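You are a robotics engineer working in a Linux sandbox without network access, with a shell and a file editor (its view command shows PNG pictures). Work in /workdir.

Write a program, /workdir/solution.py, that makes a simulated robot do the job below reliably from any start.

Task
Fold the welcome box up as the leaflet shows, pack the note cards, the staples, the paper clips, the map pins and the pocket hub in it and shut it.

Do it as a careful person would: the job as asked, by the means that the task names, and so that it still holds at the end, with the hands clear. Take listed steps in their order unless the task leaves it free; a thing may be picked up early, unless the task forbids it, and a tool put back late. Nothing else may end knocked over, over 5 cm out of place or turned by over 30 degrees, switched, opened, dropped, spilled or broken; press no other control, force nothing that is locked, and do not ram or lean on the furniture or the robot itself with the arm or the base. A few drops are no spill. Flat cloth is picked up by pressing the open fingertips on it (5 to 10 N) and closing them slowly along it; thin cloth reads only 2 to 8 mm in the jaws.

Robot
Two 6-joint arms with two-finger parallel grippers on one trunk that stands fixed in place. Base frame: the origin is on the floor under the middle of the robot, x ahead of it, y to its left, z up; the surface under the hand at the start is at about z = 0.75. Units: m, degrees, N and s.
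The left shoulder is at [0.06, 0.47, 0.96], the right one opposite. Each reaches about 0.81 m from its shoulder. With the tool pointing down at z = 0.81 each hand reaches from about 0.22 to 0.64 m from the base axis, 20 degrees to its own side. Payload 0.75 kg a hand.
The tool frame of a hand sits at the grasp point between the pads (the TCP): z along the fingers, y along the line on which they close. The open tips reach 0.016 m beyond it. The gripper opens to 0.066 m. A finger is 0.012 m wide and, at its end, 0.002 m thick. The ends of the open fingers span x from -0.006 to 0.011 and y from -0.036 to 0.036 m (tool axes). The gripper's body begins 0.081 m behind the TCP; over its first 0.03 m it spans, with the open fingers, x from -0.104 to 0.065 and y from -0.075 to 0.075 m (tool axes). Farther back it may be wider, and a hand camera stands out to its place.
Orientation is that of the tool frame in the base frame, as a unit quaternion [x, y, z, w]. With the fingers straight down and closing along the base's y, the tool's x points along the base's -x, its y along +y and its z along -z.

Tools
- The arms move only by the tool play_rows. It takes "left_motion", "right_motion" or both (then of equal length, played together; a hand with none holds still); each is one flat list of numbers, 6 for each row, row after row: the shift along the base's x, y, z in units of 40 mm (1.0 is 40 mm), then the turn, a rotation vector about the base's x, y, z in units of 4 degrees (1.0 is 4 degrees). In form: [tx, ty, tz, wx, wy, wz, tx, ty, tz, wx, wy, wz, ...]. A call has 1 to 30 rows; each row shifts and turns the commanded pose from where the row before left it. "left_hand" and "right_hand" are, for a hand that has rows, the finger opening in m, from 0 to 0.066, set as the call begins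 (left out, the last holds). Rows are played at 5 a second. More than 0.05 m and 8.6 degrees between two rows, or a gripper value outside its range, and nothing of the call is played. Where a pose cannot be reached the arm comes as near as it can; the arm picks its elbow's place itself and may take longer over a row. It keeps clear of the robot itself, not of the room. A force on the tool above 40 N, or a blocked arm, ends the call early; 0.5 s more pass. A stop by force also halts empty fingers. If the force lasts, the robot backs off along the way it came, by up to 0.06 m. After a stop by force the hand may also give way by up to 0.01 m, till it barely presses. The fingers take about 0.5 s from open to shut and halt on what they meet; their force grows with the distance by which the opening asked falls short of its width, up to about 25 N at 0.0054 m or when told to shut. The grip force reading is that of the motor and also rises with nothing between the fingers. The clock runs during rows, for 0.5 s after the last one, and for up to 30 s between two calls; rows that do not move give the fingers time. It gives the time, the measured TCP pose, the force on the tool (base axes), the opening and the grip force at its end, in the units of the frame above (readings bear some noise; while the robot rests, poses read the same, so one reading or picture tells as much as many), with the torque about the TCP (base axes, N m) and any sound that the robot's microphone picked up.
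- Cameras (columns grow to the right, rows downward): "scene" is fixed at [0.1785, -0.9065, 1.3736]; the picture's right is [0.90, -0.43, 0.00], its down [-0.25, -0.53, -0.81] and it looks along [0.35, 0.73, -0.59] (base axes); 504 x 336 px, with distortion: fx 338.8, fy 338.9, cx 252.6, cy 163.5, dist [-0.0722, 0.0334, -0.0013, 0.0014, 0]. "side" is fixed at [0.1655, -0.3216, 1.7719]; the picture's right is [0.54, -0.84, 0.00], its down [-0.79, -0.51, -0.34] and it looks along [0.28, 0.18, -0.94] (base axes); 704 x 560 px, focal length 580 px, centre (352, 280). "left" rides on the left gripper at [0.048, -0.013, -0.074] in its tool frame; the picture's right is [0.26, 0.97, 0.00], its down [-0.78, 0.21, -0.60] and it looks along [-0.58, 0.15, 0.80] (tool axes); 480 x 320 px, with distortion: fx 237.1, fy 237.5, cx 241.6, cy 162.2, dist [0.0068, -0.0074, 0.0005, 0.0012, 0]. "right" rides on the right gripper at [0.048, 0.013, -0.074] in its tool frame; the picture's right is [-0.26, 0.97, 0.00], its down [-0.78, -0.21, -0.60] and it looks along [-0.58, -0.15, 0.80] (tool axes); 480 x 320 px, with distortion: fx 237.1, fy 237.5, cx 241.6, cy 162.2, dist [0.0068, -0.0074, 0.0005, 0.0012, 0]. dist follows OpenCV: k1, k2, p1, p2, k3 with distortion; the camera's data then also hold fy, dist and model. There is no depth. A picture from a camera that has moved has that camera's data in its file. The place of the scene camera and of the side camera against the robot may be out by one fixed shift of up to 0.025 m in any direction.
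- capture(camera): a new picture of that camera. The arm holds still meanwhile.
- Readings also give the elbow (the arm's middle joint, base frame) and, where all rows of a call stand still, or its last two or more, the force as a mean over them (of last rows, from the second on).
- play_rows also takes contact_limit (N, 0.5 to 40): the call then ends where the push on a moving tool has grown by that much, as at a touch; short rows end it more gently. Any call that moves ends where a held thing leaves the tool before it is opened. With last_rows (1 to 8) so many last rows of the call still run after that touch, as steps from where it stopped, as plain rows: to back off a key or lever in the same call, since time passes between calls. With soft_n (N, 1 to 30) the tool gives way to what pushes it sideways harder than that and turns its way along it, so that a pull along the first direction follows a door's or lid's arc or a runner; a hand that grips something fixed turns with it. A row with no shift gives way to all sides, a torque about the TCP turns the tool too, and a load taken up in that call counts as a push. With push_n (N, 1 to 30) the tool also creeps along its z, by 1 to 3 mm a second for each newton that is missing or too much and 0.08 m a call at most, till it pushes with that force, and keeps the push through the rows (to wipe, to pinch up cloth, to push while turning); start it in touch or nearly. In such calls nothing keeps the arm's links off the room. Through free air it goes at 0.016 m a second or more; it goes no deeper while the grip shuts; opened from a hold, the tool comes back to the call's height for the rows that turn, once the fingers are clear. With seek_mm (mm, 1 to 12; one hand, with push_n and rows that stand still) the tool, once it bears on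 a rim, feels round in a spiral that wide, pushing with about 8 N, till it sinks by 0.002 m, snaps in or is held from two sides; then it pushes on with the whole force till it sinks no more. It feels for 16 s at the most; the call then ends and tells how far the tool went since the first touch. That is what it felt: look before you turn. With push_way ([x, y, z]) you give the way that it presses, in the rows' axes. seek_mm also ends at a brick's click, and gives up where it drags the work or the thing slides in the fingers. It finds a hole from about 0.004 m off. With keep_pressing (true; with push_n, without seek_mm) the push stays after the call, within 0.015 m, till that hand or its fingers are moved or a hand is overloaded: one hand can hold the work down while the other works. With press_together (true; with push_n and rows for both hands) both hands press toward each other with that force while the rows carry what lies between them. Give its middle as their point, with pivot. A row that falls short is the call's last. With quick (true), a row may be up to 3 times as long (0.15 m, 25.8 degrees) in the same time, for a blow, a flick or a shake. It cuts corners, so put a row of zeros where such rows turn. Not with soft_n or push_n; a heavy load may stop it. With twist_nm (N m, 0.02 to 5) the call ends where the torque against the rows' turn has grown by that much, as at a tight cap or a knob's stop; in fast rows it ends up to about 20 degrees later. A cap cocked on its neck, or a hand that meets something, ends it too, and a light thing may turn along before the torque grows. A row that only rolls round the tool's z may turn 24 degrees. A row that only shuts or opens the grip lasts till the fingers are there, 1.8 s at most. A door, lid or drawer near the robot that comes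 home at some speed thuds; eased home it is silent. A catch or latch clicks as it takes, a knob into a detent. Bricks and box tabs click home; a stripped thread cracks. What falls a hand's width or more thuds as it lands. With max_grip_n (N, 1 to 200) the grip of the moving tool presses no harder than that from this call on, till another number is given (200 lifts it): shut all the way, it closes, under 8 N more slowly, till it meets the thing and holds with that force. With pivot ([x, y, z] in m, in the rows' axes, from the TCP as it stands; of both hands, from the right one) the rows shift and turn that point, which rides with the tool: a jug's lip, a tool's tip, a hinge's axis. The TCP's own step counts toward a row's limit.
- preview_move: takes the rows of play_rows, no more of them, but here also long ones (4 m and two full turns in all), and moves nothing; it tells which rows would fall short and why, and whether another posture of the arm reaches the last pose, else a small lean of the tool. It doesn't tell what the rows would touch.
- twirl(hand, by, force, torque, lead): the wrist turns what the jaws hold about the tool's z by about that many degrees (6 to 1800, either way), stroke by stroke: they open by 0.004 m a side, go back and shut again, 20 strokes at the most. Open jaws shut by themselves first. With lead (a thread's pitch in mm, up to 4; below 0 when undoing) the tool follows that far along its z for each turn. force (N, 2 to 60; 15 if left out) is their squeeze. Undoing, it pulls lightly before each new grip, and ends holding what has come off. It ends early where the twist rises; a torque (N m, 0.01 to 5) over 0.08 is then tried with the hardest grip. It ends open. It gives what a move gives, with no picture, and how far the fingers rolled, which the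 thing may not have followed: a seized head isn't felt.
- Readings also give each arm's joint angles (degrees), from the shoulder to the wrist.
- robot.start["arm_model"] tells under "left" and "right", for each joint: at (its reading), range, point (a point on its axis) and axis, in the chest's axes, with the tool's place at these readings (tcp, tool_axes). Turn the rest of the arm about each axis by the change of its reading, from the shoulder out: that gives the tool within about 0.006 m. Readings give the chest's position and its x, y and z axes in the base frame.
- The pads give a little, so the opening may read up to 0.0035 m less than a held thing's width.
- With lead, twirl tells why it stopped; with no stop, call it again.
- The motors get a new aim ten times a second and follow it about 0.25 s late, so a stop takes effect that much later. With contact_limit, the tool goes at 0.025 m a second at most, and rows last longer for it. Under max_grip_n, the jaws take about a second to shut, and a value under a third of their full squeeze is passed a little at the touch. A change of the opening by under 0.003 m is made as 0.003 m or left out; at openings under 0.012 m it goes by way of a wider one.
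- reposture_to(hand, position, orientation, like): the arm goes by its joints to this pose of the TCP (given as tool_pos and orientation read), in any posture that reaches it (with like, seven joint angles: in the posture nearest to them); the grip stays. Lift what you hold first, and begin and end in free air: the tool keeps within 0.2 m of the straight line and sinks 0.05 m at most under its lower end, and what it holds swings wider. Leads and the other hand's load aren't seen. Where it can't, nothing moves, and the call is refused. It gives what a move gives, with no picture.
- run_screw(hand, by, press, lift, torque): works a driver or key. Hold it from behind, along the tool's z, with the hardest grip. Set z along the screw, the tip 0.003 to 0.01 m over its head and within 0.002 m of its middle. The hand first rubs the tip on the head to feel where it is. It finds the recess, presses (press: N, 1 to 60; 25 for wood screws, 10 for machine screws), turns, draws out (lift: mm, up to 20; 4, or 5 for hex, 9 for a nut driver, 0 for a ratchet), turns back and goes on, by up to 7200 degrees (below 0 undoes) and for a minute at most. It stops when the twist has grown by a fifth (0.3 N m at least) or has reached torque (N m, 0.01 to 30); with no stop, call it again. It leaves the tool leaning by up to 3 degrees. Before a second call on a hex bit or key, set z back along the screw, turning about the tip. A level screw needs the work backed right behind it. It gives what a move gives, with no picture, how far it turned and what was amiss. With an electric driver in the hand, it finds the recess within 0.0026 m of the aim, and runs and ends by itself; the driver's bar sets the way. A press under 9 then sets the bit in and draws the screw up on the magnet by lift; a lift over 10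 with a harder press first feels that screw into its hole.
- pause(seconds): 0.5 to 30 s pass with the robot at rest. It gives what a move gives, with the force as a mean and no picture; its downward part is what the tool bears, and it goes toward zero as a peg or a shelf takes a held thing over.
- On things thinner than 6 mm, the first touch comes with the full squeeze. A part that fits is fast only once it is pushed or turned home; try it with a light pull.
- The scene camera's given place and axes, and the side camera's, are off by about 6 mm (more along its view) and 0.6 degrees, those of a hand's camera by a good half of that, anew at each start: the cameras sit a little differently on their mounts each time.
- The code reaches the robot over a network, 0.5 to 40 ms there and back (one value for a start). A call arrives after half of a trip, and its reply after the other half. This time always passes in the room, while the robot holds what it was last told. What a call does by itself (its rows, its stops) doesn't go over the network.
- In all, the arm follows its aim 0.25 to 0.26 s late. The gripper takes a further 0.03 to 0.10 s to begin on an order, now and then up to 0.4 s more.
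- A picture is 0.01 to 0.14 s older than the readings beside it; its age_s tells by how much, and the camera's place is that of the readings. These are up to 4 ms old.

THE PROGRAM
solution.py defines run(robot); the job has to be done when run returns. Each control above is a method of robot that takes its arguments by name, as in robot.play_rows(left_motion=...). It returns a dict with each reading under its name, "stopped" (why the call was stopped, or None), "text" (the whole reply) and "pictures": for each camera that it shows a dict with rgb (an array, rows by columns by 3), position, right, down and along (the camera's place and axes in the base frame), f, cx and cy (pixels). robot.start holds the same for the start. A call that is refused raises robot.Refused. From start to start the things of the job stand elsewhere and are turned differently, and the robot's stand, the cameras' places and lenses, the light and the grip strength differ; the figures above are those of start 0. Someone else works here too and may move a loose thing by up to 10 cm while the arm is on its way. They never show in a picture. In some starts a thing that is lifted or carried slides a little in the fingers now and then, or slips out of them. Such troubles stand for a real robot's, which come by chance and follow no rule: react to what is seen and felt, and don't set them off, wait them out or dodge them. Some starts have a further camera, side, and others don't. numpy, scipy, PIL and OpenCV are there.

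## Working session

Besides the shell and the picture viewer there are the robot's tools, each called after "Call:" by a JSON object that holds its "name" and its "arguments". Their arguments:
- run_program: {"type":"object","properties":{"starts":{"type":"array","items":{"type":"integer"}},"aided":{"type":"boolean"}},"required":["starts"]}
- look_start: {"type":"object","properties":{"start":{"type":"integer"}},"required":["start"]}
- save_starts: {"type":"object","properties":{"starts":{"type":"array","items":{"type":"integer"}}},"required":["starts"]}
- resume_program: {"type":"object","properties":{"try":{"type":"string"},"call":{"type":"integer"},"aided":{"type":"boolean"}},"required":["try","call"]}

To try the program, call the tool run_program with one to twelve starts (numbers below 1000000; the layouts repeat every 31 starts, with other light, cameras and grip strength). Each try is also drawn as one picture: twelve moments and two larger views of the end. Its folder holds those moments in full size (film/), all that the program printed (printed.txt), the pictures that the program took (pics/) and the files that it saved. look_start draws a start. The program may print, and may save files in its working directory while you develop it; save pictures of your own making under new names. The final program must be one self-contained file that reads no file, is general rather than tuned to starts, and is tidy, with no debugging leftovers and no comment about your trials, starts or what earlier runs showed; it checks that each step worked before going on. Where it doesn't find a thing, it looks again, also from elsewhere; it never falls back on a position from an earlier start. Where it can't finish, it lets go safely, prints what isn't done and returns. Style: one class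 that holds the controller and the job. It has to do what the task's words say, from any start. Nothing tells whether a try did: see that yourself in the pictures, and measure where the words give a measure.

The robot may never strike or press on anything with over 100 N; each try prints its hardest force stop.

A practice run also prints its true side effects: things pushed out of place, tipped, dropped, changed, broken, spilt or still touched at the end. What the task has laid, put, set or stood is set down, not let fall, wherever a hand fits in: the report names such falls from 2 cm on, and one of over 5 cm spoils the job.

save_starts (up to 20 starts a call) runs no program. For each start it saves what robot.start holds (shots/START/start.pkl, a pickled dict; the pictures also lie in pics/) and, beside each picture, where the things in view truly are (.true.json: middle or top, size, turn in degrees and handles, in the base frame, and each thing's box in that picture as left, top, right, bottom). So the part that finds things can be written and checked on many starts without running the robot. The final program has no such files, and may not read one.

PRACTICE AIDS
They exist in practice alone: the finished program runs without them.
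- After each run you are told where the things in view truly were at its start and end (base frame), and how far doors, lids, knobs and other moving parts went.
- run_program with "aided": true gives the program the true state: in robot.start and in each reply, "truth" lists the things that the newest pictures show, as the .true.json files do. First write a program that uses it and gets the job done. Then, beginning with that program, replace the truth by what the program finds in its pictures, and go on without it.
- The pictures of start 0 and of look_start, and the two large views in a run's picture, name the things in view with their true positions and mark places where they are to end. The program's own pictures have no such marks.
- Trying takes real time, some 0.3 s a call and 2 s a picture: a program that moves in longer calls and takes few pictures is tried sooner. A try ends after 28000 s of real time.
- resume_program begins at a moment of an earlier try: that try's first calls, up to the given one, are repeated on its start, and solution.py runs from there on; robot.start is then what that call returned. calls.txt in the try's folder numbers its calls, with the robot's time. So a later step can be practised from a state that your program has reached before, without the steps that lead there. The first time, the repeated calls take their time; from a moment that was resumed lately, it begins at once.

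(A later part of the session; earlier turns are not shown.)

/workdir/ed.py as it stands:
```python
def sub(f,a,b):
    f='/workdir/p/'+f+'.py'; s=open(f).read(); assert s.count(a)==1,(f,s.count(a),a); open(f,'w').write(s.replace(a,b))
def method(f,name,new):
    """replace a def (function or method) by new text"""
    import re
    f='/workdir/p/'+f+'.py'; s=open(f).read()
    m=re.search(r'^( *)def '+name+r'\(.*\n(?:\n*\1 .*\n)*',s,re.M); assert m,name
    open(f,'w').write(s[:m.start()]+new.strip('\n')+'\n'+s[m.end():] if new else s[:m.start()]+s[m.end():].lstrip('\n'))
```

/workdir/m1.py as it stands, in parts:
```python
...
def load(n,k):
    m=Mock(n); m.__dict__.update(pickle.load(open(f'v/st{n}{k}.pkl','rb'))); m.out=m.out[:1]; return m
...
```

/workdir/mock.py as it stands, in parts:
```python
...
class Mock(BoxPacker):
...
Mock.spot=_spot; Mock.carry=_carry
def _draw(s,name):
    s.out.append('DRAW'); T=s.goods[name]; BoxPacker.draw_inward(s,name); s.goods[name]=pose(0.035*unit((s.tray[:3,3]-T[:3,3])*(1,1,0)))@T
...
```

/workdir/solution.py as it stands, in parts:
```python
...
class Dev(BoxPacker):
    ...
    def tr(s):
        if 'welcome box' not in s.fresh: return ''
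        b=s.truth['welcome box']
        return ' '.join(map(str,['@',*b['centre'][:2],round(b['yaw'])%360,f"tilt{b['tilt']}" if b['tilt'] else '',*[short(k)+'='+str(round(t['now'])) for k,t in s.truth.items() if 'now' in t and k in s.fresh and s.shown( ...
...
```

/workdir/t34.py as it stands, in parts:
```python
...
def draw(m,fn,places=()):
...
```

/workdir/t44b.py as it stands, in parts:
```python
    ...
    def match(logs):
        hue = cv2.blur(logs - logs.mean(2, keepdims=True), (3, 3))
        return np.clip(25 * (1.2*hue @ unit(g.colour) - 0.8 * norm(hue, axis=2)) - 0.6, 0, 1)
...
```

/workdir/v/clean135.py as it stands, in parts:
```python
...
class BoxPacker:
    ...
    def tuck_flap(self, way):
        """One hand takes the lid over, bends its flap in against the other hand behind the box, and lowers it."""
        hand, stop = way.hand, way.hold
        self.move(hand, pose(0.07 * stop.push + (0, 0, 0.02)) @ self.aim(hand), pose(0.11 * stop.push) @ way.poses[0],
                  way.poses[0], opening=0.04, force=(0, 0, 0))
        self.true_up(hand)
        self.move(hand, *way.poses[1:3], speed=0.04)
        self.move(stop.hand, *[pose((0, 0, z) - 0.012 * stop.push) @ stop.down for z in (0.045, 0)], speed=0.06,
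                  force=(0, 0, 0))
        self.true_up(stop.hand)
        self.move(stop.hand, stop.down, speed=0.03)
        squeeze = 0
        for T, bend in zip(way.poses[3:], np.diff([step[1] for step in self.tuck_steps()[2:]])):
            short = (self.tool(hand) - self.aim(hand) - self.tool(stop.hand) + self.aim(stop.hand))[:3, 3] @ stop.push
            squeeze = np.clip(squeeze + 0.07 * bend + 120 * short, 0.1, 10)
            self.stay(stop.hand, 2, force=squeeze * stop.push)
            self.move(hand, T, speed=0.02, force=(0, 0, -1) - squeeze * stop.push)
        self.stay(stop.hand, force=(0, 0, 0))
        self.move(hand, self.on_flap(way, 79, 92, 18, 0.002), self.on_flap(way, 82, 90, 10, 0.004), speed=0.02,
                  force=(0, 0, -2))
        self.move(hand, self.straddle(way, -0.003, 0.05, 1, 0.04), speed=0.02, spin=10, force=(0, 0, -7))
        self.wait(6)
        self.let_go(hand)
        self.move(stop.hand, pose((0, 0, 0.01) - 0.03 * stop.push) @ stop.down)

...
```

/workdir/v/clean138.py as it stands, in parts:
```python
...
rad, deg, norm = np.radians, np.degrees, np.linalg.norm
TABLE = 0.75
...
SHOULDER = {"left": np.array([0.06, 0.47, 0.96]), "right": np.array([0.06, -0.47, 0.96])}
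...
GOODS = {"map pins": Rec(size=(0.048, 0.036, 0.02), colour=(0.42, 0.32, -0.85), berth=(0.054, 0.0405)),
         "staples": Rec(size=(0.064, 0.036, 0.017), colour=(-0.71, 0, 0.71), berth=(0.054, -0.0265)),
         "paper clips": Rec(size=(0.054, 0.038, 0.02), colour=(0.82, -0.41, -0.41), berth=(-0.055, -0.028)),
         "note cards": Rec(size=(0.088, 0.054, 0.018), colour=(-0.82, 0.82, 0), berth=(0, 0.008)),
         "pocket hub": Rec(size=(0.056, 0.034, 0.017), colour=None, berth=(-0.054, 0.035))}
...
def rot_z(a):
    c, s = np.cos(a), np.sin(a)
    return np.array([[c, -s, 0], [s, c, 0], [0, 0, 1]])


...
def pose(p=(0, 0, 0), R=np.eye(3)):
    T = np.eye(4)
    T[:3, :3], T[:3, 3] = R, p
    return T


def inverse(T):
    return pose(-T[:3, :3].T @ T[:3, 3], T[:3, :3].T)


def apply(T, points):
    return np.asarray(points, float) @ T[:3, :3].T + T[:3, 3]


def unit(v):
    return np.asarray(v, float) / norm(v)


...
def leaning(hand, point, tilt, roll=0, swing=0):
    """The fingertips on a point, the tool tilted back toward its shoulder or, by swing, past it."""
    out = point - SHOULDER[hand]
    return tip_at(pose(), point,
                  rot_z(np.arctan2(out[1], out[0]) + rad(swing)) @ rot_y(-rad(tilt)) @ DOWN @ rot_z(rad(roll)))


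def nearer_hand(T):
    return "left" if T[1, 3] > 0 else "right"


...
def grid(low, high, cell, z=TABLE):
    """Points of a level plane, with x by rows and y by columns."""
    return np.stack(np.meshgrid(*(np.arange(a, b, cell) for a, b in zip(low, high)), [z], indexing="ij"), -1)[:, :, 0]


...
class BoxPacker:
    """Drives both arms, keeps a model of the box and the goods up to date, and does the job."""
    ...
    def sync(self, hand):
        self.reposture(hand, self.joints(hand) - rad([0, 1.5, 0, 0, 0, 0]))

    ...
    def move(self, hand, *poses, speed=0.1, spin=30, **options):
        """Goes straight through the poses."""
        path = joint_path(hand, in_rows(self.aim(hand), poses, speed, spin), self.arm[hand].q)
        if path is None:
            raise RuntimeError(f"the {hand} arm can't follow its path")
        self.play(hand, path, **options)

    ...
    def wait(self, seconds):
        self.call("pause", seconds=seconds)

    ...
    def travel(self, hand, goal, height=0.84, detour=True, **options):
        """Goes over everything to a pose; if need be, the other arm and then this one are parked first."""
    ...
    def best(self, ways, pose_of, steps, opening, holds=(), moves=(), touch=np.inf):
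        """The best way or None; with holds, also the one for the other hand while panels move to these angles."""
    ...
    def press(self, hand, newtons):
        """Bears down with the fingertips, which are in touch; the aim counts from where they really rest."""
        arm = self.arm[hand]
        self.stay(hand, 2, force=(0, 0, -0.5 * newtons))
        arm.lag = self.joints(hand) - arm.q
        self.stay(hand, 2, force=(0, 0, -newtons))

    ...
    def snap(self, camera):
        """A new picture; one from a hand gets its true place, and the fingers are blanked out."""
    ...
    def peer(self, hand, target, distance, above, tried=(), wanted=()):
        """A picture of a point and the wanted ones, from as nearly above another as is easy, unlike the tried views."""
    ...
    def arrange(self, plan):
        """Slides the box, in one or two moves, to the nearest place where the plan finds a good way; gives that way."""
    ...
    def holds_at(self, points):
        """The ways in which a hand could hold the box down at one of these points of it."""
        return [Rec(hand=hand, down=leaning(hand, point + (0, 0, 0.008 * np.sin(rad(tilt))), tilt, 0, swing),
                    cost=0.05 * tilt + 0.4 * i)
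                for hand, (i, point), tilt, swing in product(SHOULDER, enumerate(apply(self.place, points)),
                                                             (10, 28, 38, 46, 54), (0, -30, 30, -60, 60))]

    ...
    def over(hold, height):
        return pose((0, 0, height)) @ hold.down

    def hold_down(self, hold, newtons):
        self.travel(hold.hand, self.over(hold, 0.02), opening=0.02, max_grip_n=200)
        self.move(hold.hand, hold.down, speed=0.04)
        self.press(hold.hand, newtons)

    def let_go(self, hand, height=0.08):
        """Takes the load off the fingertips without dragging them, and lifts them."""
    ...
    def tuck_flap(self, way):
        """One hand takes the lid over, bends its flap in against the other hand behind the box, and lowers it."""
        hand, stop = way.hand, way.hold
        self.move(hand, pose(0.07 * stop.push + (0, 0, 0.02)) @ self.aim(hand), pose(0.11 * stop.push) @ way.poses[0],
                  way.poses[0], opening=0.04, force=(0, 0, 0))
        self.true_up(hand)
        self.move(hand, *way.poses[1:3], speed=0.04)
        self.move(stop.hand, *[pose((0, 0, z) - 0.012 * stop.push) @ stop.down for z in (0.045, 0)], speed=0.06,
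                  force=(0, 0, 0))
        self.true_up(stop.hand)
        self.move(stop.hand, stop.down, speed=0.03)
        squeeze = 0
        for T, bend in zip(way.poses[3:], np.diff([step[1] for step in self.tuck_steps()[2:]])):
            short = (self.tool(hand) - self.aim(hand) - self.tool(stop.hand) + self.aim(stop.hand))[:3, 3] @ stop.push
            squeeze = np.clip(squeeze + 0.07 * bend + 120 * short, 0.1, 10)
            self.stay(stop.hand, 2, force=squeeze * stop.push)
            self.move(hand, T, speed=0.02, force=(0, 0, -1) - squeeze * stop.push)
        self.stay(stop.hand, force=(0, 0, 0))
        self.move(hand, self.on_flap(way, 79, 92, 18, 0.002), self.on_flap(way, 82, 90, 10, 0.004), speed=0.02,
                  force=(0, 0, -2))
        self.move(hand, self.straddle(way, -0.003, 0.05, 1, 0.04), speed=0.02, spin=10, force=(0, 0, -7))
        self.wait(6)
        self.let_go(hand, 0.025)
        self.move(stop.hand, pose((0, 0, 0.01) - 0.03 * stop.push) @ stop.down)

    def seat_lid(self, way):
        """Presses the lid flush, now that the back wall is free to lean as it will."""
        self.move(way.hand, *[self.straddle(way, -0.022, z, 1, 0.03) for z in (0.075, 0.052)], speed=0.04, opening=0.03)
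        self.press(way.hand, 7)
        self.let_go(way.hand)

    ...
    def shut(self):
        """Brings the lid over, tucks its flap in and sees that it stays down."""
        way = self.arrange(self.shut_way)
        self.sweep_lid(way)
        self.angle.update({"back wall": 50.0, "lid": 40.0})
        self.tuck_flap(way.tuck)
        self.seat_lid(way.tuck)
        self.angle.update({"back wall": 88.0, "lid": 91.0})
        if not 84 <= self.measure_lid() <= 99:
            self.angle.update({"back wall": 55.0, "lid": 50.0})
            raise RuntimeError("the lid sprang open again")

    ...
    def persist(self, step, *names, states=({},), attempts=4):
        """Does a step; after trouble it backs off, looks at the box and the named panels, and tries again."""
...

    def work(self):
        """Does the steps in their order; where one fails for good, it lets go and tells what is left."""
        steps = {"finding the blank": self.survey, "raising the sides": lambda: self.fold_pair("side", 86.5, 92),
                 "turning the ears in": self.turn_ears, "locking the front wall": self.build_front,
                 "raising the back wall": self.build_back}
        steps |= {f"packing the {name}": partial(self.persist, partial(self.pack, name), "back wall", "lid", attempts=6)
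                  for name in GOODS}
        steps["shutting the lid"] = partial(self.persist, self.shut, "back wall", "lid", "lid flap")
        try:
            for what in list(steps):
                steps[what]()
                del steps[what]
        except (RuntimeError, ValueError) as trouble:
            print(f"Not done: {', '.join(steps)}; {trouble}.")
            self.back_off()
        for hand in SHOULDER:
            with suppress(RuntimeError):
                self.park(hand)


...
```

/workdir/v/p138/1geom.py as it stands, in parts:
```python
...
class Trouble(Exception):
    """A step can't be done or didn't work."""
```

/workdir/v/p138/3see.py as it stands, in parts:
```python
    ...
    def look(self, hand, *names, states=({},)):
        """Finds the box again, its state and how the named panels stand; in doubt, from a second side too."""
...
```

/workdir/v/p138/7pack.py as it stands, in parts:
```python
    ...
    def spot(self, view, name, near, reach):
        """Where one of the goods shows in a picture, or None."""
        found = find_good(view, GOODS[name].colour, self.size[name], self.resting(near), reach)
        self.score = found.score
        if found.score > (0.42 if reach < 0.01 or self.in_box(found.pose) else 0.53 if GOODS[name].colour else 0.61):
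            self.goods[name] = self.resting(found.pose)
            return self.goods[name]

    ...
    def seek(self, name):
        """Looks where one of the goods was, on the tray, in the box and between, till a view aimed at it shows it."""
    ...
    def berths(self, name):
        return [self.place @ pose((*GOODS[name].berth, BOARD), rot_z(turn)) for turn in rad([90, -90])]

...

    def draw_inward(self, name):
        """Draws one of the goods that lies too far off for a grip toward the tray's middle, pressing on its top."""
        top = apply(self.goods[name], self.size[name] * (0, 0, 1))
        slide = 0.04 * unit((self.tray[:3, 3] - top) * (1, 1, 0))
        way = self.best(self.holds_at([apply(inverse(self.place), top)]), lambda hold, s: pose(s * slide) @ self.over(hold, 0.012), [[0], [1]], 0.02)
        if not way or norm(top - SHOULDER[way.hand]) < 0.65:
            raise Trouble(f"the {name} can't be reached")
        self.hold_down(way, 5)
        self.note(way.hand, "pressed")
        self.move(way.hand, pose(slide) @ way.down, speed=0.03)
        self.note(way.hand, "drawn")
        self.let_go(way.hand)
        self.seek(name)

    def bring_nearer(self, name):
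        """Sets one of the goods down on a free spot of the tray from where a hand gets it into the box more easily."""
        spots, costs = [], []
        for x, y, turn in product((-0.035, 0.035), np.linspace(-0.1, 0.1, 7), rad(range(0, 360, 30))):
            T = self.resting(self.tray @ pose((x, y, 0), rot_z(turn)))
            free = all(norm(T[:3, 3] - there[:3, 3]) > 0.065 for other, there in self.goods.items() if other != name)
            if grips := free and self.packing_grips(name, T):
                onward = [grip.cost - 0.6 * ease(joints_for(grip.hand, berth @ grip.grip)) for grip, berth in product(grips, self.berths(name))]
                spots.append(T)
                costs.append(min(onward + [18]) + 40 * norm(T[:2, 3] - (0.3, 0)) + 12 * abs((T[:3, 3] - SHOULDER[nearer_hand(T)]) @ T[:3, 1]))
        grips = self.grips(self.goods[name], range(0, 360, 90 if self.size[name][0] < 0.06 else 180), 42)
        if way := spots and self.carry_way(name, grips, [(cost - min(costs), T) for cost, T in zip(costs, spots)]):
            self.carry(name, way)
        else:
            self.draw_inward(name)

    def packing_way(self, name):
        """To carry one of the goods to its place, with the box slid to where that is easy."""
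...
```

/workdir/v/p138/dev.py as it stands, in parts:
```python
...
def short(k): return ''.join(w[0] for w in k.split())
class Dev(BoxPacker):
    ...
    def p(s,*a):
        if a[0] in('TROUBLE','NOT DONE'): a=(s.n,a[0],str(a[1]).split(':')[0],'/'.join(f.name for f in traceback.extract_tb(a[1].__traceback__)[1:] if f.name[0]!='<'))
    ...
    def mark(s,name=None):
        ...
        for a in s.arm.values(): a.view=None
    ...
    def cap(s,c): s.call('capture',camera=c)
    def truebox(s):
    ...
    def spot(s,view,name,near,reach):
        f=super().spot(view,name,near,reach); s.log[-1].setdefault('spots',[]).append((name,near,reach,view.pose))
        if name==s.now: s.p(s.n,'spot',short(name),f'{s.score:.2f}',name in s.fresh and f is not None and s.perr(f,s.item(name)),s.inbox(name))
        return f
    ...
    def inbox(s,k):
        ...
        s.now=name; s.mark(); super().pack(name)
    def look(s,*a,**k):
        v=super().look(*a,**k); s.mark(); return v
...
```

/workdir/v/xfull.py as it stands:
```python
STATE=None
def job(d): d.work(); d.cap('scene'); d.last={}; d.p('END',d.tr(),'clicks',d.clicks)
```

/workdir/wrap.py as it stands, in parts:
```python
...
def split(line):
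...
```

View /workdir/v/a.png

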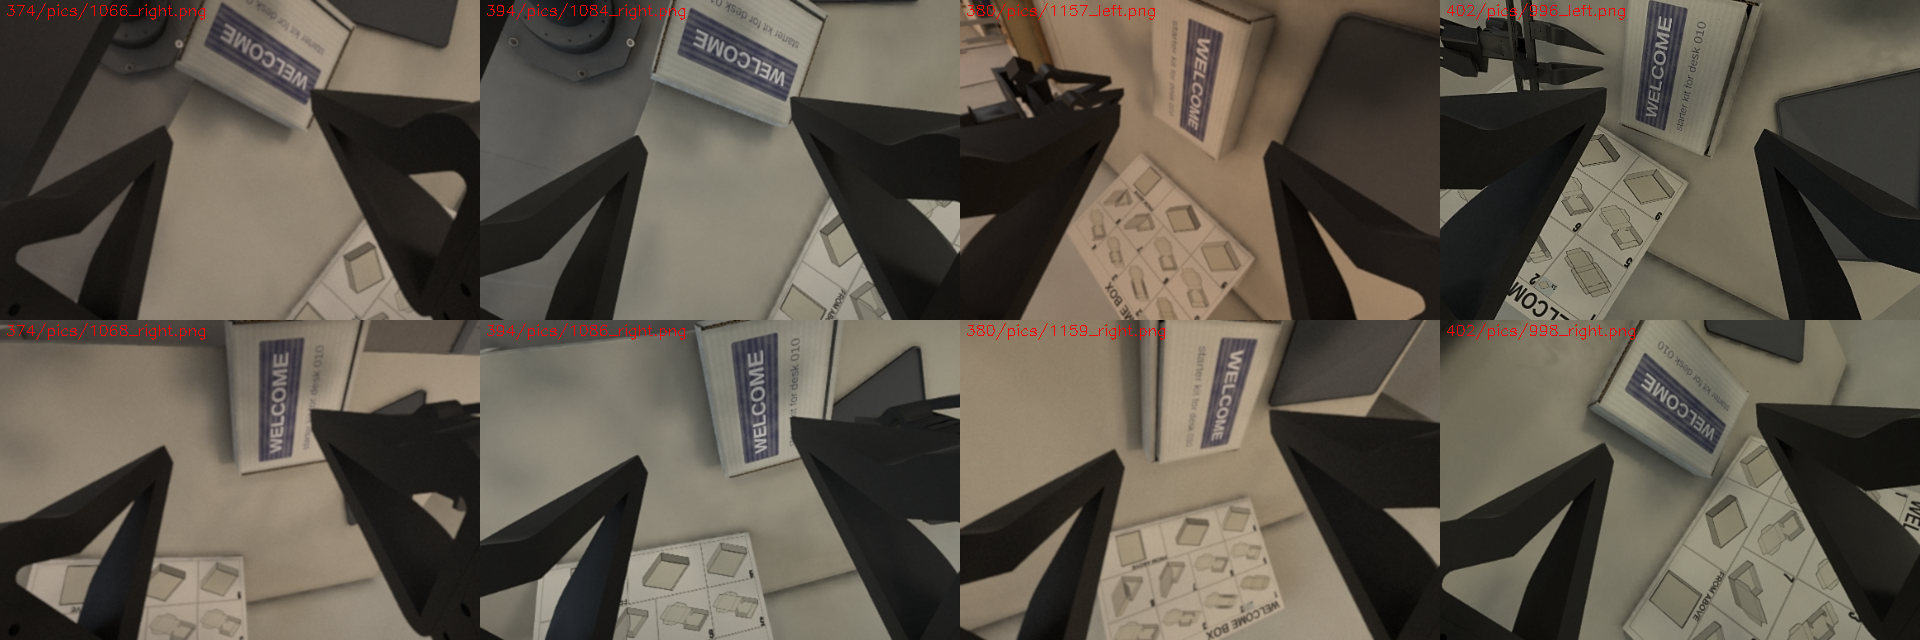

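```bash
cd /workdir; cat > p/x.py <<'E'
STATE=None
def job(d):
    d.cap('scene'); d.cap('left')
    t=d.truth['goods tray']; d.tray=pose((*t['centre'][:2],TABLE),rot_z(rad(t['yaw'])))
    d.place=pose((0.404,0.005,TABLE),rot_z(rad(187)))
    for k in d.angle: d.angle[k]=90.0
    d.angle['floor']=0.0
    for h in SHOULDER: d.snap(h); d.sync(h)
    d.peer('right',apply(d.place,(0,0,0.05)),0.3,SHOULDER['right'])
    d.place=d.truebox()
    def show(tag):
        d.cap('right'); d.p(tag,d.reading['t'],d.reading['left_ft_force'],*[short(k)+'=%.1f'%t['now'] for k,t in d.truth.items() if 'now' in t and k in d.fresh and ('lid' in k or k=='back wall')])
    show('start')
    h='left'
    down=leaning(h,apply(d.place,(0,-0.055,0.052)),10,0,0)
    d.travel(h,pose((0,0,0.04))@down,opening=0.02,max_grip_n=200)
    for f,w in ((7,0.5),(7,6),(7,30),(14,2),(14,30)):
        d.move(h,down,speed=0.03); show('at'); d.press(h,f); d.wait(w); show(f'pressed {f} {w}'); d.let_go(h,0.04); show('off'); d.wait(10); show('10s')
E
cp p/x.py v/xlid.py; ./mk
```

```text
(no output)
```

Call:
{"name": "resume_program", "arguments": {"try": "138_start402", "call": 937, "aided": true}}

```text
start 402: the program ran to its end; ended at 2097 s after 60 calls; force stops 0; side effects: none; picture: runs/139_start402/film.png
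truly, at the start (base frame, m): welcome box middle [0.332, -0.072, 0.751], turned 180.0 degrees; note cards middle [0.534, 0.36, 0.763], turned -50.0 degrees; welcome box inside top [0.332, -0.074, 0.753], turned 180.0 degrees; staples middle [0.448, 0.331, 0.762], turned 35.0 degrees; paper clips middle [0.49, 0.279, 0.764], turned 40.0 degrees; map pins middle [0.368, 0.275, 0.764], turned 33.0 degrees; pocket hub middle [0.411, 0.222, 0.762], turned 39.0 degrees; welcome box front wall middle [0.332, 0.034, 0.751], turned to -0.0 degrees (shut 90.0, open 0.0); welcome box wall top middle [0.332, 0.061, 0.751], turned to -0.0 degrees (shut 90.0, open 0.0); welcome box inner wall middle [0.332, 0.088, 0.751], turned to -0.0 degrees (shut 90.0, open 0.0); welcome box left front ear middle [0.458, 0.035, 0.751], turned to -0.0 degrees (shut 90.0, open 0.0); welcome box left side middle [0.458, -0.072, 0.751], turned to 0.0 degrees (shut 90.0, open 0.0); welcome box right front ear middle [0.206, 0.036, 0.751], turned to -0.0 degrees (shut 90.0, open 0.0); goods tray middle [0.455, 0.301, 0.754], turned -53.0 degrees; welcome box right side middle [0.206, -0.072, 0.751], turned to 0.0 degrees (shut 90.0, open 0.0); welcome box back wall middle [0.332, -0.178, 0.751], turned to -0.0 degrees (shut 90.0, open 0.0)
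truly, at the end (base frame, m): welcome box middle [0.409, -0.001, 0.751], turned -173.0 degrees; note cards middle [0.407, -0.013, 0.762], turned -84.0 degrees; welcome box inside top [0.409, -0.003, 0.753], turned -173.0 degrees; staples middle [0.347, 0.032, 0.761], turned -83.0 degrees; paper clips middle [0.462, 0.031, 0.763], turned 98.0 degrees; map pins middle [0.359, -0.051, 0.763], turned -82.0 degrees; pocket hub middle [0.467, -0.033, 0.761], turned 96.0 degrees; welcome box wall top middle [0.4, 0.077, 0.799], turned to 91.5 degrees (shut 90.0, open 0.0); welcome box lid flap middle [0.401, 0.069, 0.793], turned to 90.2 degrees (shut 90.0, open 0.0); welcome box lid middle [0.409, -0.009, 0.806], turned to 88.0 degrees (shut 90.0, open 0.0); welcome box inner wall middle [0.4, 0.073, 0.776], turned to 87.6 degrees (shut 90.0, open 0.0); welcome box front wall middle [0.399, 0.08, 0.776], turned to 89.4 degrees (shut 90.0, open 0.0); welcome box right front ear middle [0.328, 0.069, 0.775], turned to 89.6 degrees (shut 90.0, open 0.0); welcome box left front ear middle [0.471, 0.085, 0.775], turned to 89.6 degrees (shut 90.0, open 0.0); welcome box right lid wing middle [0.314, -0.015, 0.788], turned to 94.6 degrees (shut 90.0, open 0.0); welcome box left lid wing middle [0.505, 0.007, 0.788], turned to 92.2 degrees (shut 90.0, open 0.0)
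truly, parts that move: welcome box front wall turns from 90 (shut) to 0 (open) degrees: -0 at the start, -2.2 to 90.9 on the way, 89.4 at the end; welcome box wall top turns from 90 (shut) to 0 (open) degrees: -0 at the start, -0.1 to 98.9 on the way, 91.5 at the end; welcome box inner wall turns from 90 (shut) to 0 (open) degrees: -0 at the start, -1.1 to 109.7 on the way, 87.6 at the end; welcome box left front ear turns from 90 (shut) to 0 (open) degrees: -0 at the start, -62.3 to 147 on the way, 89.6 at the end; welcome box left side turns from 90 (shut) to 0 (open) degrees: 0 at the start, 0 to 154.9 on the way, 91.5 at the end; welcome box right front ear turns from 90 (shut) to 0 (open) degrees: -0 at the start, -67.8 to 148.2 on the way, 89.6 at the end; welcome box right side turns from 90 (shut) to 0 (open) degrees: 0 at the start, 0 to 156.9 on the way, 91.3 at the end; welcome box back wall turns from 90 (shut) to 0 (open) degrees: -0 at the start, -3.1 to 90.6 on the way, 87.1 at the end
```

```bash
cd /workdir; cat runs/139_start402/out.txt; cp v/xfull.py p/x.py
```

```text
start 1939.4 [1.9, -1.8, 1.3] lf=89.6 bw=87.1 rlw=94.6 l=89.0
at 1945.3 [-1.5, 2.8, 10.1] lf=89.5 rlw=94.6 l=89.2 llw=92.3
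pressed 7 0.5 1948.1 [-2.1, 2.3, 4.7] lf=89.6 rlw=94.6 l=89.0 llw=92.2
off 1950.4 [0.3, 0.8, -2.6] lf=89.6 rlw=94.6 l=89.0 llw=92.2
10s 1961.0 [0.5, -0.3, -2.5] lf=89.6 rlw=94.6 l=89.0 llw=92.2
at 1962.9 [-2.4, 3.2, 9.1] lf=89.5 rlw=94.6 l=89.2 llw=92.2
pressed 7 6 1971.2 [0.1, -0.5, 6.9] lf=89.6 rlw=94.6 l=89.1 llw=92.2
off 1973.5 [0.1, -0.5, -1.5] lf=89.8 rlw=94.6 l=88.7 llw=92.2
10s 1984.0 [0.9, -0.3, -2.3] lf=89.8 rlw=94.6 l=88.7 llw=92.2
at 1986.0 [-3.2, 1.5, 10.1] lf=89.5 rlw=94.6 l=89.2 llw=92.2
pressed 7 30 2018.3 [-0.6, 0.9, 3.7] lf=91.2 rlw=94.6 l=87.7 llw=92.2
off 2020.6 [0.0, -0.7, -1.1] lf=90.2 rlw=94.6 l=87.9 llw=92.2
10s 2031.1 [-0.1, 0.5, -2.8] lf=90.2 rlw=94.6 l=87.9 llw=92.2
at 2033.0 [-1.7, 2.3, 8.5] lf=89.5 rlw=94.6 l=89.2 llw=92.2
pressed 14 2 2037.4 [-0.7, 0.7, 11.0] lf=89.8 rlw=94.6 l=89.0 llw=92.2
off 2039.7 [-0.1, -0.2, -2.7] lf=90.1 rlw=94.6 l=88.1 llw=92.2
10s 2050.2 [0.2, -0.8, -3.0] lf=90.1 rlw=94.6 l=88.1 llw=92.2
at 2052.1 [-1.6, 2.0, 9.0] lf=89.5 rlw=94.6 l=89.2
pressed 14 30 2084.4 [0.5, -0.5, 10.8] lf=91.1 rlw=94.6 l=87.9 llw=92.2
off 2086.7 [-0.4, -0.2, -3.1] lf=90.2 rlw=94.6 l=88.0 llw=92.2
10s 2097.2 [0.1, 0.6, -1.9] lf=90.2 rlw=94.6 l=88.0 llw=92.2
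real 147 cpu 2 sim 2097.2 calls 60
```

```bash
cd /workdir; python3 - <<'E'
import glob,re,numpy as np
R={}
for f in sorted(glob.glob('runs/1[23][0-9]_start*/out.txt')):
    if f[5:8] not in('123','125','128','133','122','121'): continue
    for l in open(f):
        m=re.match(r'\d+ spot (\w+) ([\d.]+) ([-\d.]+) ([-\d.]+) ([-\d.]+) in \[\s*([-\d.]+)\s+([-\d.]+)\s+([-\d.]+)\s*\] (\d+) t(\d+)',l)
        if m and abs(float(m[6]))<90 and abs(float(m[7]))<75: R.setdefault(m[1],[]).append([float(x) for x in m.groups()[2:7]])
for k,v in R.items():
    v=np.array(v); print(k,len(v),'X',np.percentile(v[:,3],[0,10,50,90,100]).round(),'Y',np.percentile(v[:,4],[0,5,10,50,90,95,100]).round(),'vis y err',np.percentile(v[:,1],[0,10,50,90,100]).round(1))
E
python3 - <<'E'
import cv2,numpy as np,glob,os
rows=[]
for s in(402,380):
    fs=sorted(glob.glob(f'/workdir/runs/138_start{s}/pics/*.png'),key=lambda f:int(os.path.basename(f).split('_')[0]))[-32:]
    print([os.path.basename(f)[:-4] for f in fs])
E
```

```text
mp 68 X [49. 51. 54. 56. 59.] Y [26. 36. 37. 40. 44. 45. 53.] vis y err [-2.  -0.1  1.1  2.2  4.8]
s 70 X [51. 53. 55. 56. 59.] Y [-31. -29. -29. -25. -23. -20. -18.] vis y err [-12.8  -1.4   0.6   1.7  14.9]
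pc 68 X [-58. -56. -53. -51. -49.] Y [-35. -32. -30. -27. -24. -24. -22.] vis y err [-8.8 -3.4  1.2  2.5  3.4]
nc 67 X [-3. -2.  0.  2.  4.] Y [ 3.  5.  6.  9. 13. 16. 18.] vis y err [-6.2 -0.3  1.4  2.9  5.8]
ph 64 X [-61. -57. -55. -53. -51.] Y [31. 33. 33. 37. 41. 43. 49.] vis y err [-2.4 -0.5  2.   3.8  5.7]
['742_left', '765_right', '784_right', '786_left', '803_right', '805_right', '807_left', '809_left', '812_left', '823_left', '825_left', '829_left', '840_left', '842_left', '846_right', '848_left', '850_left', '852_left', '863_left', '865_left', '868_left', '881_left', '883_left', '886_left', '897_left', '944_left', '946_right', '948_left', '950_right', '952_right', '996_left', '998_right']
['883_left', '908_right', '910_left', '912_left', '936_right', '947_right', '967_right', '969_left', '987_right', '989_right', '991_left', '993_left', '996_right', '1007_right', '1009_left', '1013_right', '1025_right', '1027_left', '1030_left', '1043_right', '1054_right', '1056_right', '1058_left', '1063_left', '1074_left', '1076_left', '1079_right', '1091_right', '1100_right', '1110_right', '1157_left', '1159_right']
```

```bash
cd /workdir; python3 - <<'E'
import cv2,numpy as np,glob,os
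rows=[]
for s,ns in((402,(825,829,840,842)),(402,(852,863,881,897)),(380,(969,987,989,996)),(380,(1007,1025,1054,1074))):
    ims=[]
    for n in ns:
        f=glob.glob(f'runs/138_start{s}/pics/{n}_*.png')[0]; im=cv2.imread(f); cv2.putText(im,f.split('_start')[1],(5,15),0,.5,(0,0,255)); ims.append(im)
    rows.append(np.hstack(ims))
cv2.imwrite('v/a.png',np.vstack(rows))
E
```

```text
(no output)
```

View /workdir/v/a.png

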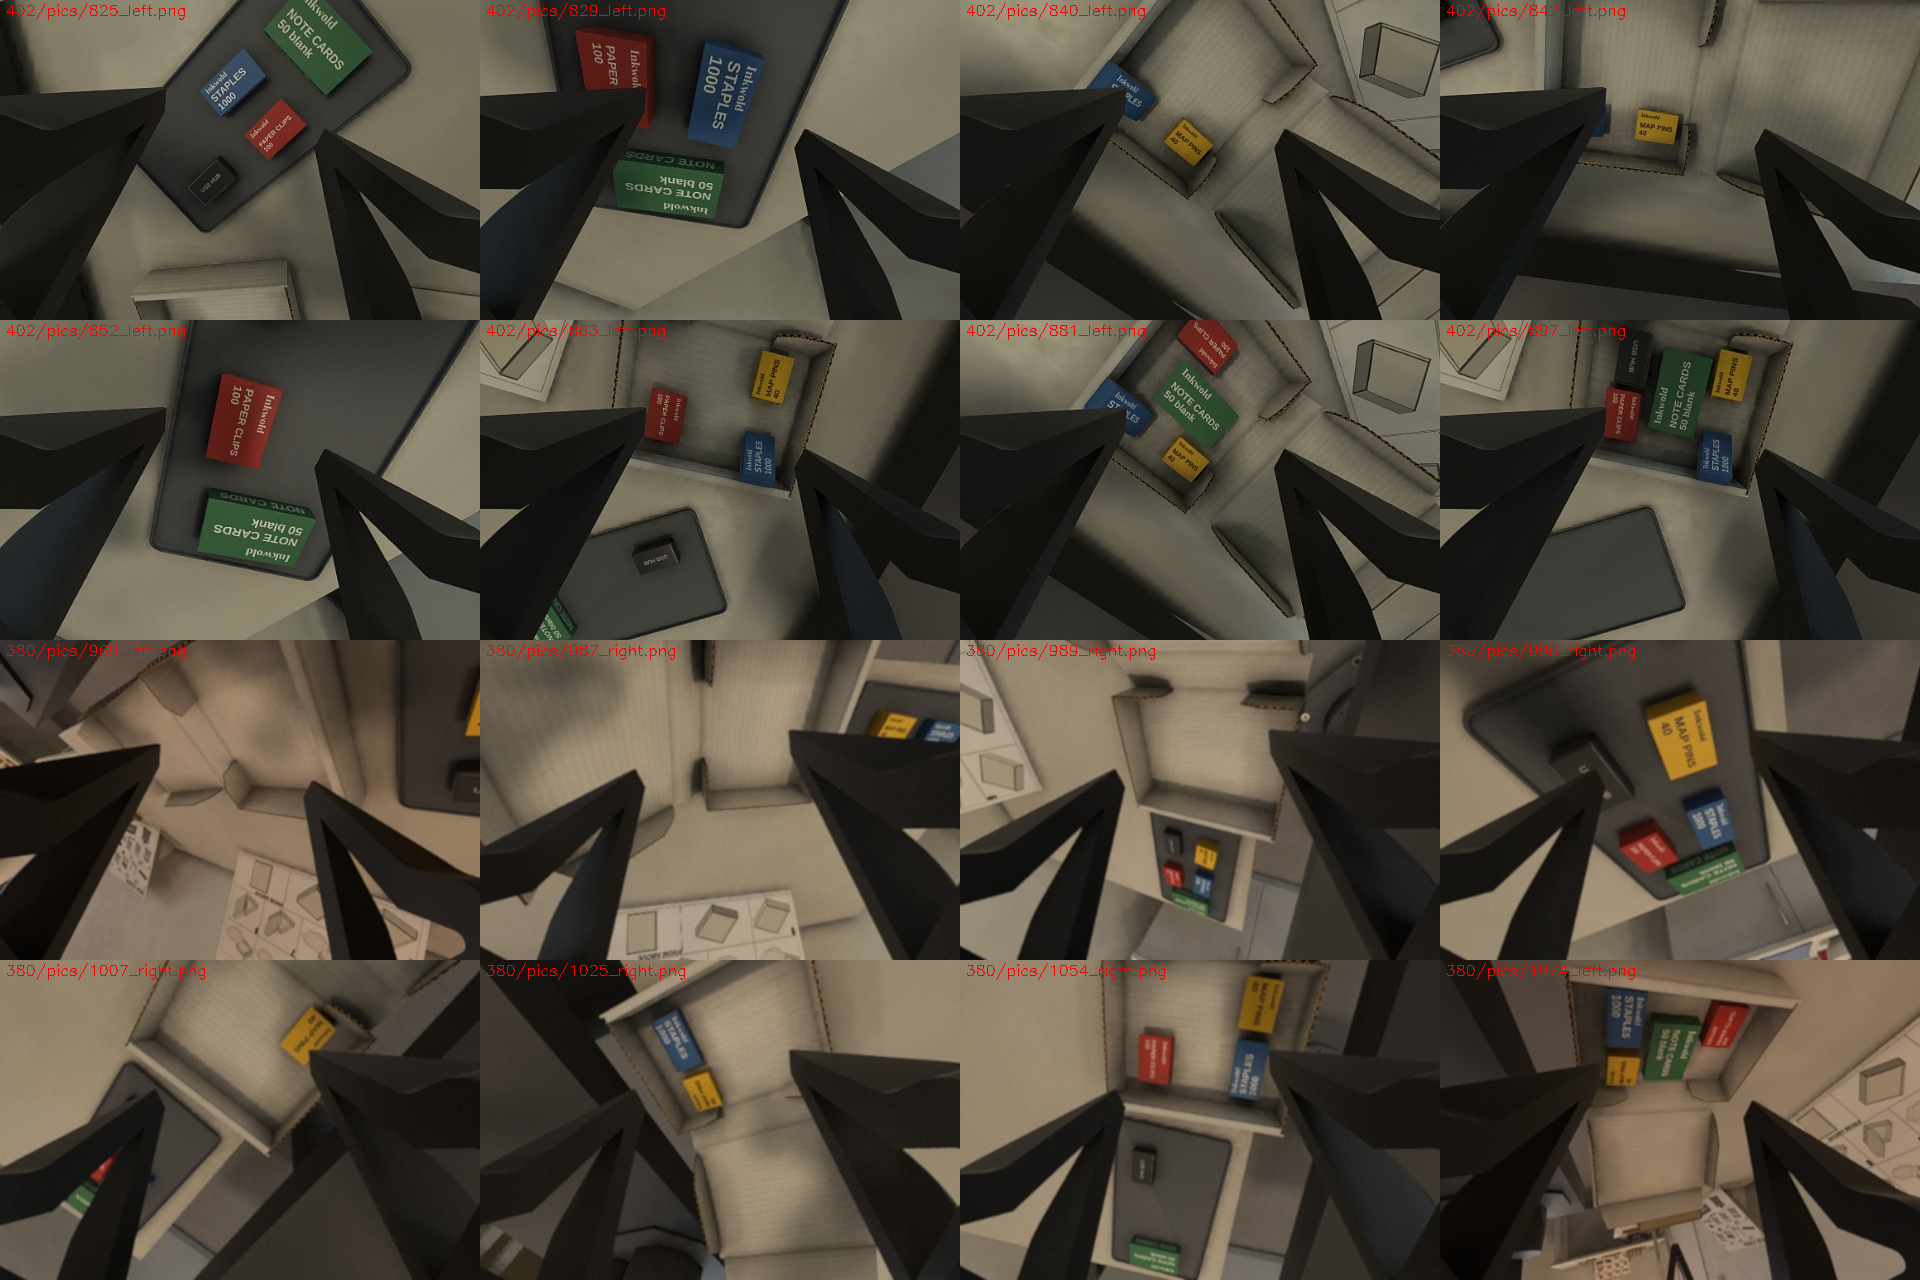

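```bash
cd /workdir; grep -n "def sight" -A34 p/3see.py; python3 - <<'E'
from ed import *
method('7pack','draw_inward','''    def draw(self, name, slide):
        """Slides one of the goods with the fingertips pressed on its top."""
        top = apply(inverse(self.place) @ self.goods[name], self.size[name] * (0, 0, 1))
        way = self.best(self.holds_at([top]), lambda hold, s: pose(s * slide) @ self.over(hold, 0.004), [[0], [1]], 0.02)
        if not way:
            raise Trouble(f"the {name} can't be reached")
        self.p("draw", name, way.hand, round(way.score), round(1000 * norm(slide)))
        self.hold_down(way, 5)
        self.move(way.hand, pose(slide) @ way.down, speed=0.02, force=2 * unit(slide) - (0, 0, 5))
        self.let_go(way.hand)
''')
sub('7pack','''        else:
            self.draw_inward(name)
''','''        elif min(norm(self.goods[name][:3, 3] - shoulder) for shoulder in SHOULDER.values()) > 0.65:  # too far for a grip
            self.draw(name, 0.035 * unit((self.tray - self.goods[name])[:3, 3] * (1, 1, 0)))
            self.seek(name)
        else:
            raise Trouble(f"no grip on the {name} leads into the box")
''')
open('p/7pack.py','a').write('''
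    def clear_slot(self):
        """With the box where it is to be shut, slides back those of the goods that lie where the flap has to go in."""
        self.arrange(self.shut_way)
        for name in (name for name, good in GOODS.items() if good.berth[1] < 0):
            berth, hand = self.berths(name)[0], nearer_hand(self.place)
            view = self.peer(hand, berth[:3, 3], 0.28, self.place[:3, 3], wanted=apply(berth, grid((-0.05, -0.025), (0.05, 0.025), 0.025, 0.02)).reshape(-1, 3))
            found = self.spot(view, name, berth, 0.02)
            self.p("slot", name, round(self.score, 2), found is not None and round(1000 * (inverse(berth) @ found)[0, 3], 1))
            if found is not None and (short := -(inverse(berth) @ found)[0, 3]) > 0.006:
                self.draw(name, short * berth[:3, 0])
                self.look(hand)
''')
method('6lid','seat_lid','''    def seat_lid(self):
        """Presses the lid flush, now that the back wall is free to lean as it will."""
        if hold := self.best(self.holds_at([(0, -0.05, 0.052)]), self.over, [[0.02], [0.01]], 0.02):
            self.hold_down(hold, 5)
            self.let_go(hold.hand)
''')
sub('6lid','self.let_go(hand, 0.025)','self.let_go(hand)')
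sub('6lid','''        self.seat_lid(way.tuck)
        self.angle.update({"back wall": 88.0, "lid": 91.0})
''','''        self.angle.update({"back wall": 88.0, "lid": 91.0})
        with suppress(Trouble):
            self.persist(self.seat_lid, attempts=1)
''')
sub('8run','''    def work(self):''','''    def close_up(self):
        with suppress(Trouble):
            self.persist(self.clear_slot, "back wall", "lid", attempts=2)
        self.persist(self.shut, "back wall", "lid", "lid flap")

    def work(self):''')
sub('8run','''partial(self.persist, self.shut, "back wall", "lid", "lid flap")
        try''','''self.close_up
        try''')
E
grep -n "def grid" -A6 p/*.py; grep -n "def viewpoints" -A14 p/3see.py
```

```text
198:    def sight(self, hand, target, above, names, states, earlier=None):
199-        """A view of the box, with the place and the angles that it shows; in doubt, from elsewhere too."""
200-        views = []
201-        ear_tips = [apply(self.crease(name), rot_y(-angle) @ (0.07, 0, 0)) for name in names if "ear" in name for angle in rad(range(-50, 101, 25))]
202-        for distance, reach in ((0.3, 0.035), (0.3, 0.06), (0.38, 0.13), (0.33, 0.13), (0.27, 0.13))[:2 if earlier else 5]:
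203-            views.append(view := self.peer(hand, target, distance, above, views, ear_tips))
204-            for reach in sorted({reach, max(reach, 0.08)}):
205-                fit = max((self.track(view, self.angle | state, names, reach, earlier) for state in states), key=lambda fit: fit.hits * fit.share)
206-                if fit.share > 0.68:
207-                    break
208-            if fit.sure:
209-                view.place, view.angles, view.vague = fit.place, fit.angles, fit.vague
210-                return view
211-        raise Trouble("the box can't be made out")
212-
213-    def look(self, hand, *names, states=({},)):
214-        """Finds the box again, its state and how the named panels stand; in doubt, from a second side too."""
215-        frames = panel_frames(self.place, self.angle)
216-        target = np.mean([apply(frames[name], np.mean(PANELS[name].extent, 0)) for name in ("floor", *names[:1])], 0)
217-        above = apply(self.crease(names[0], 0, True), (0.04 if "ear" in names[0] else 0.17, 0, 0)) if names else target
218-        view = self.sight(hand, target, above, names, states)
219-        self.place = view.place
220-        if view.vague or names and face_on(view, view.angles, names[0]):
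221-            toward = partial(bearing, view, view.angles, names[0])
222-            eyes = [(hand, (forward(hand, q) @ SIGHT)[:3, 3]) for hand in SHOULDER for q in self.viewpoints(hand, target, (0.3, 0.36))]
223-            hand, eye = min(eyes, key=lambda eye: toward(eye[1]) @ toward())
224-            with suppress(Trouble):
225-                slanted = self.sight(hand, target, eye, names, states, view)
226-                view.angles |= {name: slanted.angles[name] for name in names}
227-        self.angle = view.angles
228-        return view
p/1see.py:42:def grid(low, high, cell, z=TABLE):
p/1see.py-43-    """Points of a level plane, with x by rows and y by columns."""
p/1see.py-44-    return np.stack(np.meshgrid(*(np.arange(a, b, cell) for a, b in zip(low, high)), [z], indexing="ij"), -1)[:, :, 0]
p/1see.py-45-
p/1see.py-46-
p/1see.py-47-def on_panels(place, angles, panels, points):
p/1see.py-48-    """Takes points of the flat blank, each with the number of its panel, to the room."""
23:    def viewpoints(self, hand, target, distances, swings=(0,)):
24-        """Joint angles at which the hand's camera sees a point of the room past the fingers."""
25-        found = []
26-        for distance, tilt, swing, roll in product(distances, (-15, 5, 25, 40, 52), swings, range(-150, 151, 30)):
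27-            q = joints_for(hand, leaning(hand, target, tilt, roll, swing) @ pose((0, 0, TIP - distance)) @ inverse(SIGHT))
28-            easy = joint_room(q) > 15 and q[4] > rad(20) and (abs(q[:4]) < rad([75, 90, 135, 110])).all()
29-            if easy and self.room(hand, [q], WIDE) > 0.025:
30-                found.append(q)
31-        return found
32-
33-    def peer(self, hand, target, distance, above, tried=(), wanted=()):
34-        """A picture of a point and the wanted ones, from as nearly above another as is easy, unlike the tried views."""
35-        def cost(q):
36-            arm, tool = self.arm[hand], forward(hand, q)
37-            hidden = np.isnan(sample(arm.view.hidden, project(arm.view, np.array([target, *wanted]), tool @ arm.view.seat)))
```

```bash
cd /workdir; python3 - <<'E'
from ed import *
method('7pack','clear_slot','''    def clear_slot(self):
        """With the box where it is to be shut, slides back those of the goods that lie where the flap has to go in."""
        self.arrange(self.shut_way)
        for name in (name for name, good in GOODS.items() if good.berth[1] < 0):
            berth, hand = self.berths(name)[0], nearer_hand(self.place)
            around = apply(berth, list(product((-0.05, 0, 0.04), (-0.025, 0.025), [0.02])))
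            found = self.spot(self.peer(hand, berth[:3, 3], 0.28, self.place[:3, 3], wanted=around), name, berth, 0.02)
            ahead = 0 if found is None else (berth - found)[:3, 3] @ berth[:3, 0]
            self.p("slot", name, round(1000 * ahead, 1))
            if ahead > 0.006:
                self.draw(name, ahead * berth[:3, 0])
                self.look(hand)
''')
t=open('mock.py').read()
t=t[:t.index('def _draw')]+'''def _draw(s,name,slide):
    s.out.append('DRAW'); T=s.goods[name]; BoxPacker.draw(s,name,slide); s.goods[name]=pose(slide)@T
Mock.draw=_draw
def _slot(s):
    s.spot=lambda v,name,near,reach: s.goods.__setitem__(name,near@pose((-0.012,0,0))) or s.goods[name]
    BoxPacker.clear_slot(s); del s.spot
Mock.clear_slot=_slot
def _hd(s,hold,n):
    if n==5: s.out.append('h%s%d/%d'%(hold.hand[0],-hold.score,deg(np.arccos(-hold.down[2,2]))))
    BoxPacker.hold_down(s,hold,n)
Mock.hold_down=_hd
'''
open('mock.py','w').write(t)
t=open('p/dev.py').read()
t=t.replace("if name==s.now:","if s.now in(name,'slot'):")
t=t.replace("    def look(s,*a,**k):",'''    def clear_slot(s):
        s.now='slot'; s.mark()
        if getattr(s,'spoil',0):
            s.spoil=0; s.arrange(s.shut_way); k='staples' if s.n%3 else 'paper clips'; b=s.berths(k)[0]; h=nearer_hand(s.place)
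            s.spot(s.peer(h,b[:3,3],0.28,s.place[:3,3]),k,b,0.02); s.draw(k,-0.012*b[:3,0]); s.look(h)
        super().clear_slot(); s.p('after',s.inbox('staples'),s.inbox('paper clips'))
    def seat_lid(s):
        s.mark(); n=s.n; super().seat_lid(); s.p('seat calls',s.n-n)
    def look(s,*a,**k):''')
open('p/dev.py','w').write(t)
E
tail -18 p/7pack.py; ./mk; cat > m8.py <<'E'
from m1 import *
def one(n):
    m=load(n,'POC'); t=time.time()
    try: m.clear_slot(); m.out.append('|'); m.shut()
    except Trouble as e: m.out.append('FAIL '+str(e)+' '+'/'.join(f'{f.name}:{f.lineno}' for f in traceback.extract_tb(e.__traceback__)[1:]))
    return ' '.join(m.out)+f' cpu{time.time()-t:.0f}'
if __name__=='__main__':
    from multiprocessing import Pool
    cv2.setNumThreads(1)
    for r in Pool(2).imap(one,[int(a) for a in sys.argv[1:]] or range(31)): print(r,flush=True)
E
OMP_NUM_THREADS=1 timeout 560 python3 m8.py
```

```text
            way = self.packing_way(name)
        self.p("carry", way.hand, round(way.score), deg(way.grip[:2, 2]).round())
        self.carry(name, way)
        if self.spot(self.look(way.hand), name, way.goal, 0.02) is None or not self.is_packed(name):
            raise Trouble(f"the {name} didn't come to lie in the box")

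    def clear_slot(self):
        """With the box where it is to be shut, slides back those of the goods that lie where the flap has to go in."""
        self.arrange(self.shut_way)
        for name in (name for name, good in GOODS.items() if good.berth[1] < 0):
            berth, hand = self.berths(name)[0], nearer_hand(self.place)
            around = apply(berth, list(product((-0.05, 0, 0.04), (-0.025, 0.025), [0.02])))
            found = self.spot(self.peer(hand, berth[:3, 3], 0.28, self.place[:3, 3], wanted=around), name, berth, 0.02)
            ahead = 0 if found is None else (berth - found)[:3, 3] @ berth[:3, 0]
            self.p("slot", name, round(1000 * ahead, 1))
            if ahead > 0.006:
                self.draw(name, ahead * berth[:3, 0])
                self.look(hand)
0:(35,-19,152) r11 DRAW hl1/10 DRAW hr0/10 | r11 hl0/10 cpu2
1:(38,-20,158) >(32,-11,174) r8 DRAW hl0/10 DRAW hr0/10 | r8 hl0/10 cpu2
2:(46,-25,168) r8 DRAW hr0/10 DRAW hr0/10 | r8 hr0/10 cpu1
3:(40,-19,154) r8 DRAW hl0/10 DRAW hl0/10 | r8 hl0/10 cpu1
4:(36,-10,137) r8 DRAW hl0/10 DRAW hl1/27 | r8 hl0/10 cpu1
5:(36,-21,160) r9 DRAW hl1/10 DRAW hr0/10 | r9 hl0/10 cpu1
6:(34,-10,184) r9 DRAW hr0/10 DRAW hr0/10 | r9 hr0/10 cpu1
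7:(45,-20,160) r8 DRAW hr0/10 DRAW hr0/10 | r8 hl0/10 cpu1
8:(52,-32,163) >(39,-23,195) >(34,-20,347) l9 DRAW hr0/10 DRAW hr0/10 | l9 hr0/10 cpu176
9:(34,-22,194) r8 DRAW hl0/10 DRAW hr0/10 | r8 hr0/10 cpu1
10:(38,-21,179) r8 DRAW hl0/10 DRAW hr1/27 | r8 hr0/10 cpu1
11:(48,-32,31) r8 DRAW hl0/10 DRAW hl0/10 | r8 hr0/10 cpu1
12:(45,-13,150) >(38,2,182) r8 DRAW hl0/10 DRAW hl0/10 | r8 hl0/10 cpu4
13:(41,-25,183) r8 DRAW hl0/10 DRAW hr0/10 | r8 hl0/10 cpu1
14:(39,-19,155) r8 DRAW hl0/10 DRAW hl0/10 | r8 hl0/10 cpu1
15:(35,-9,181) r9 DRAW hl0/10 DRAW hl0/10 | r9 hl0/10 cpu1
16:(39,-14,178) r8 DRAW hr0/10 DRAW hr0/10 | r8 hr0/10 cpu1
17:(42,-27,352) r9 DRAW hl0/10 DRAW hl0/10 | r9 hl0/10 cpu1
18:(34,-16,182) >(37,-7,182) r9 DRAW hr0/10 DRAW hr0/10 | r9 hl0/10 cpu3
19:(39,-21,187) >(38,-3,179) r8 DRAW hl0/10 DRAW hl1/27 | r8 hr0/10 cpu4
20:(48,-19,179) r8 DRAW hr0/10 DRAW hr0/10 | r8 hl0/10 cpu1
21:(47,-24,194) >(37,-6,186) r9 DRAW hr0/10 DRAW hr0/10 | r9 hl0/10 cpu3
22:(48,-19,180) >(39,-10,180) r9 DRAW hr0/10 DRAW hr0/10 | r9 hr0/10 cpu2
23:(48,-18,155) r8 DRAW hl0/10 DRAW hl0/10 | r8 hr0/10 cpu1
24:(37,-8,187) r9 DRAW hl0/10 DRAW hl0/10 | r9 hl0/10 cpu1
25:(40,-27,195) r8 DRAW hl1/10 DRAW hr0/10 | r8 hl0/10 cpu1
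26:(42,-14,164) r9 DRAW hl0/10 DRAW hl0/10 | r9 hl0/10 cpu1
27:(40,-24,192) r9 DRAW hl0/10 DRAW hr0/10 | r9 hl0/10 cpu1
28:(37,-16,183) >(38,-7,183) r9 DRAW hr0/10 DRAW hr0/10 | r9 hl0/10 cpu3
29:(41,-18,160) r9 DRAW hl0/10 DRAW hr0/10 | r9 hl0/10 cpu1
30:(33,-7,180) r9 DRAW hl0/10 DRAW hl0/10 | r9 hl0/10 cpu1
```

```bash
cd /workdir; cat > p/x.py <<'E'
STATE=None
def job(d): d.spoil=1; d.work(); d.cap('scene'); d.last={}; d.p('END',d.tr(),d.inbox('staples'),d.inbox('paper clips'))
E
./mk
```

```text
(no output)
```

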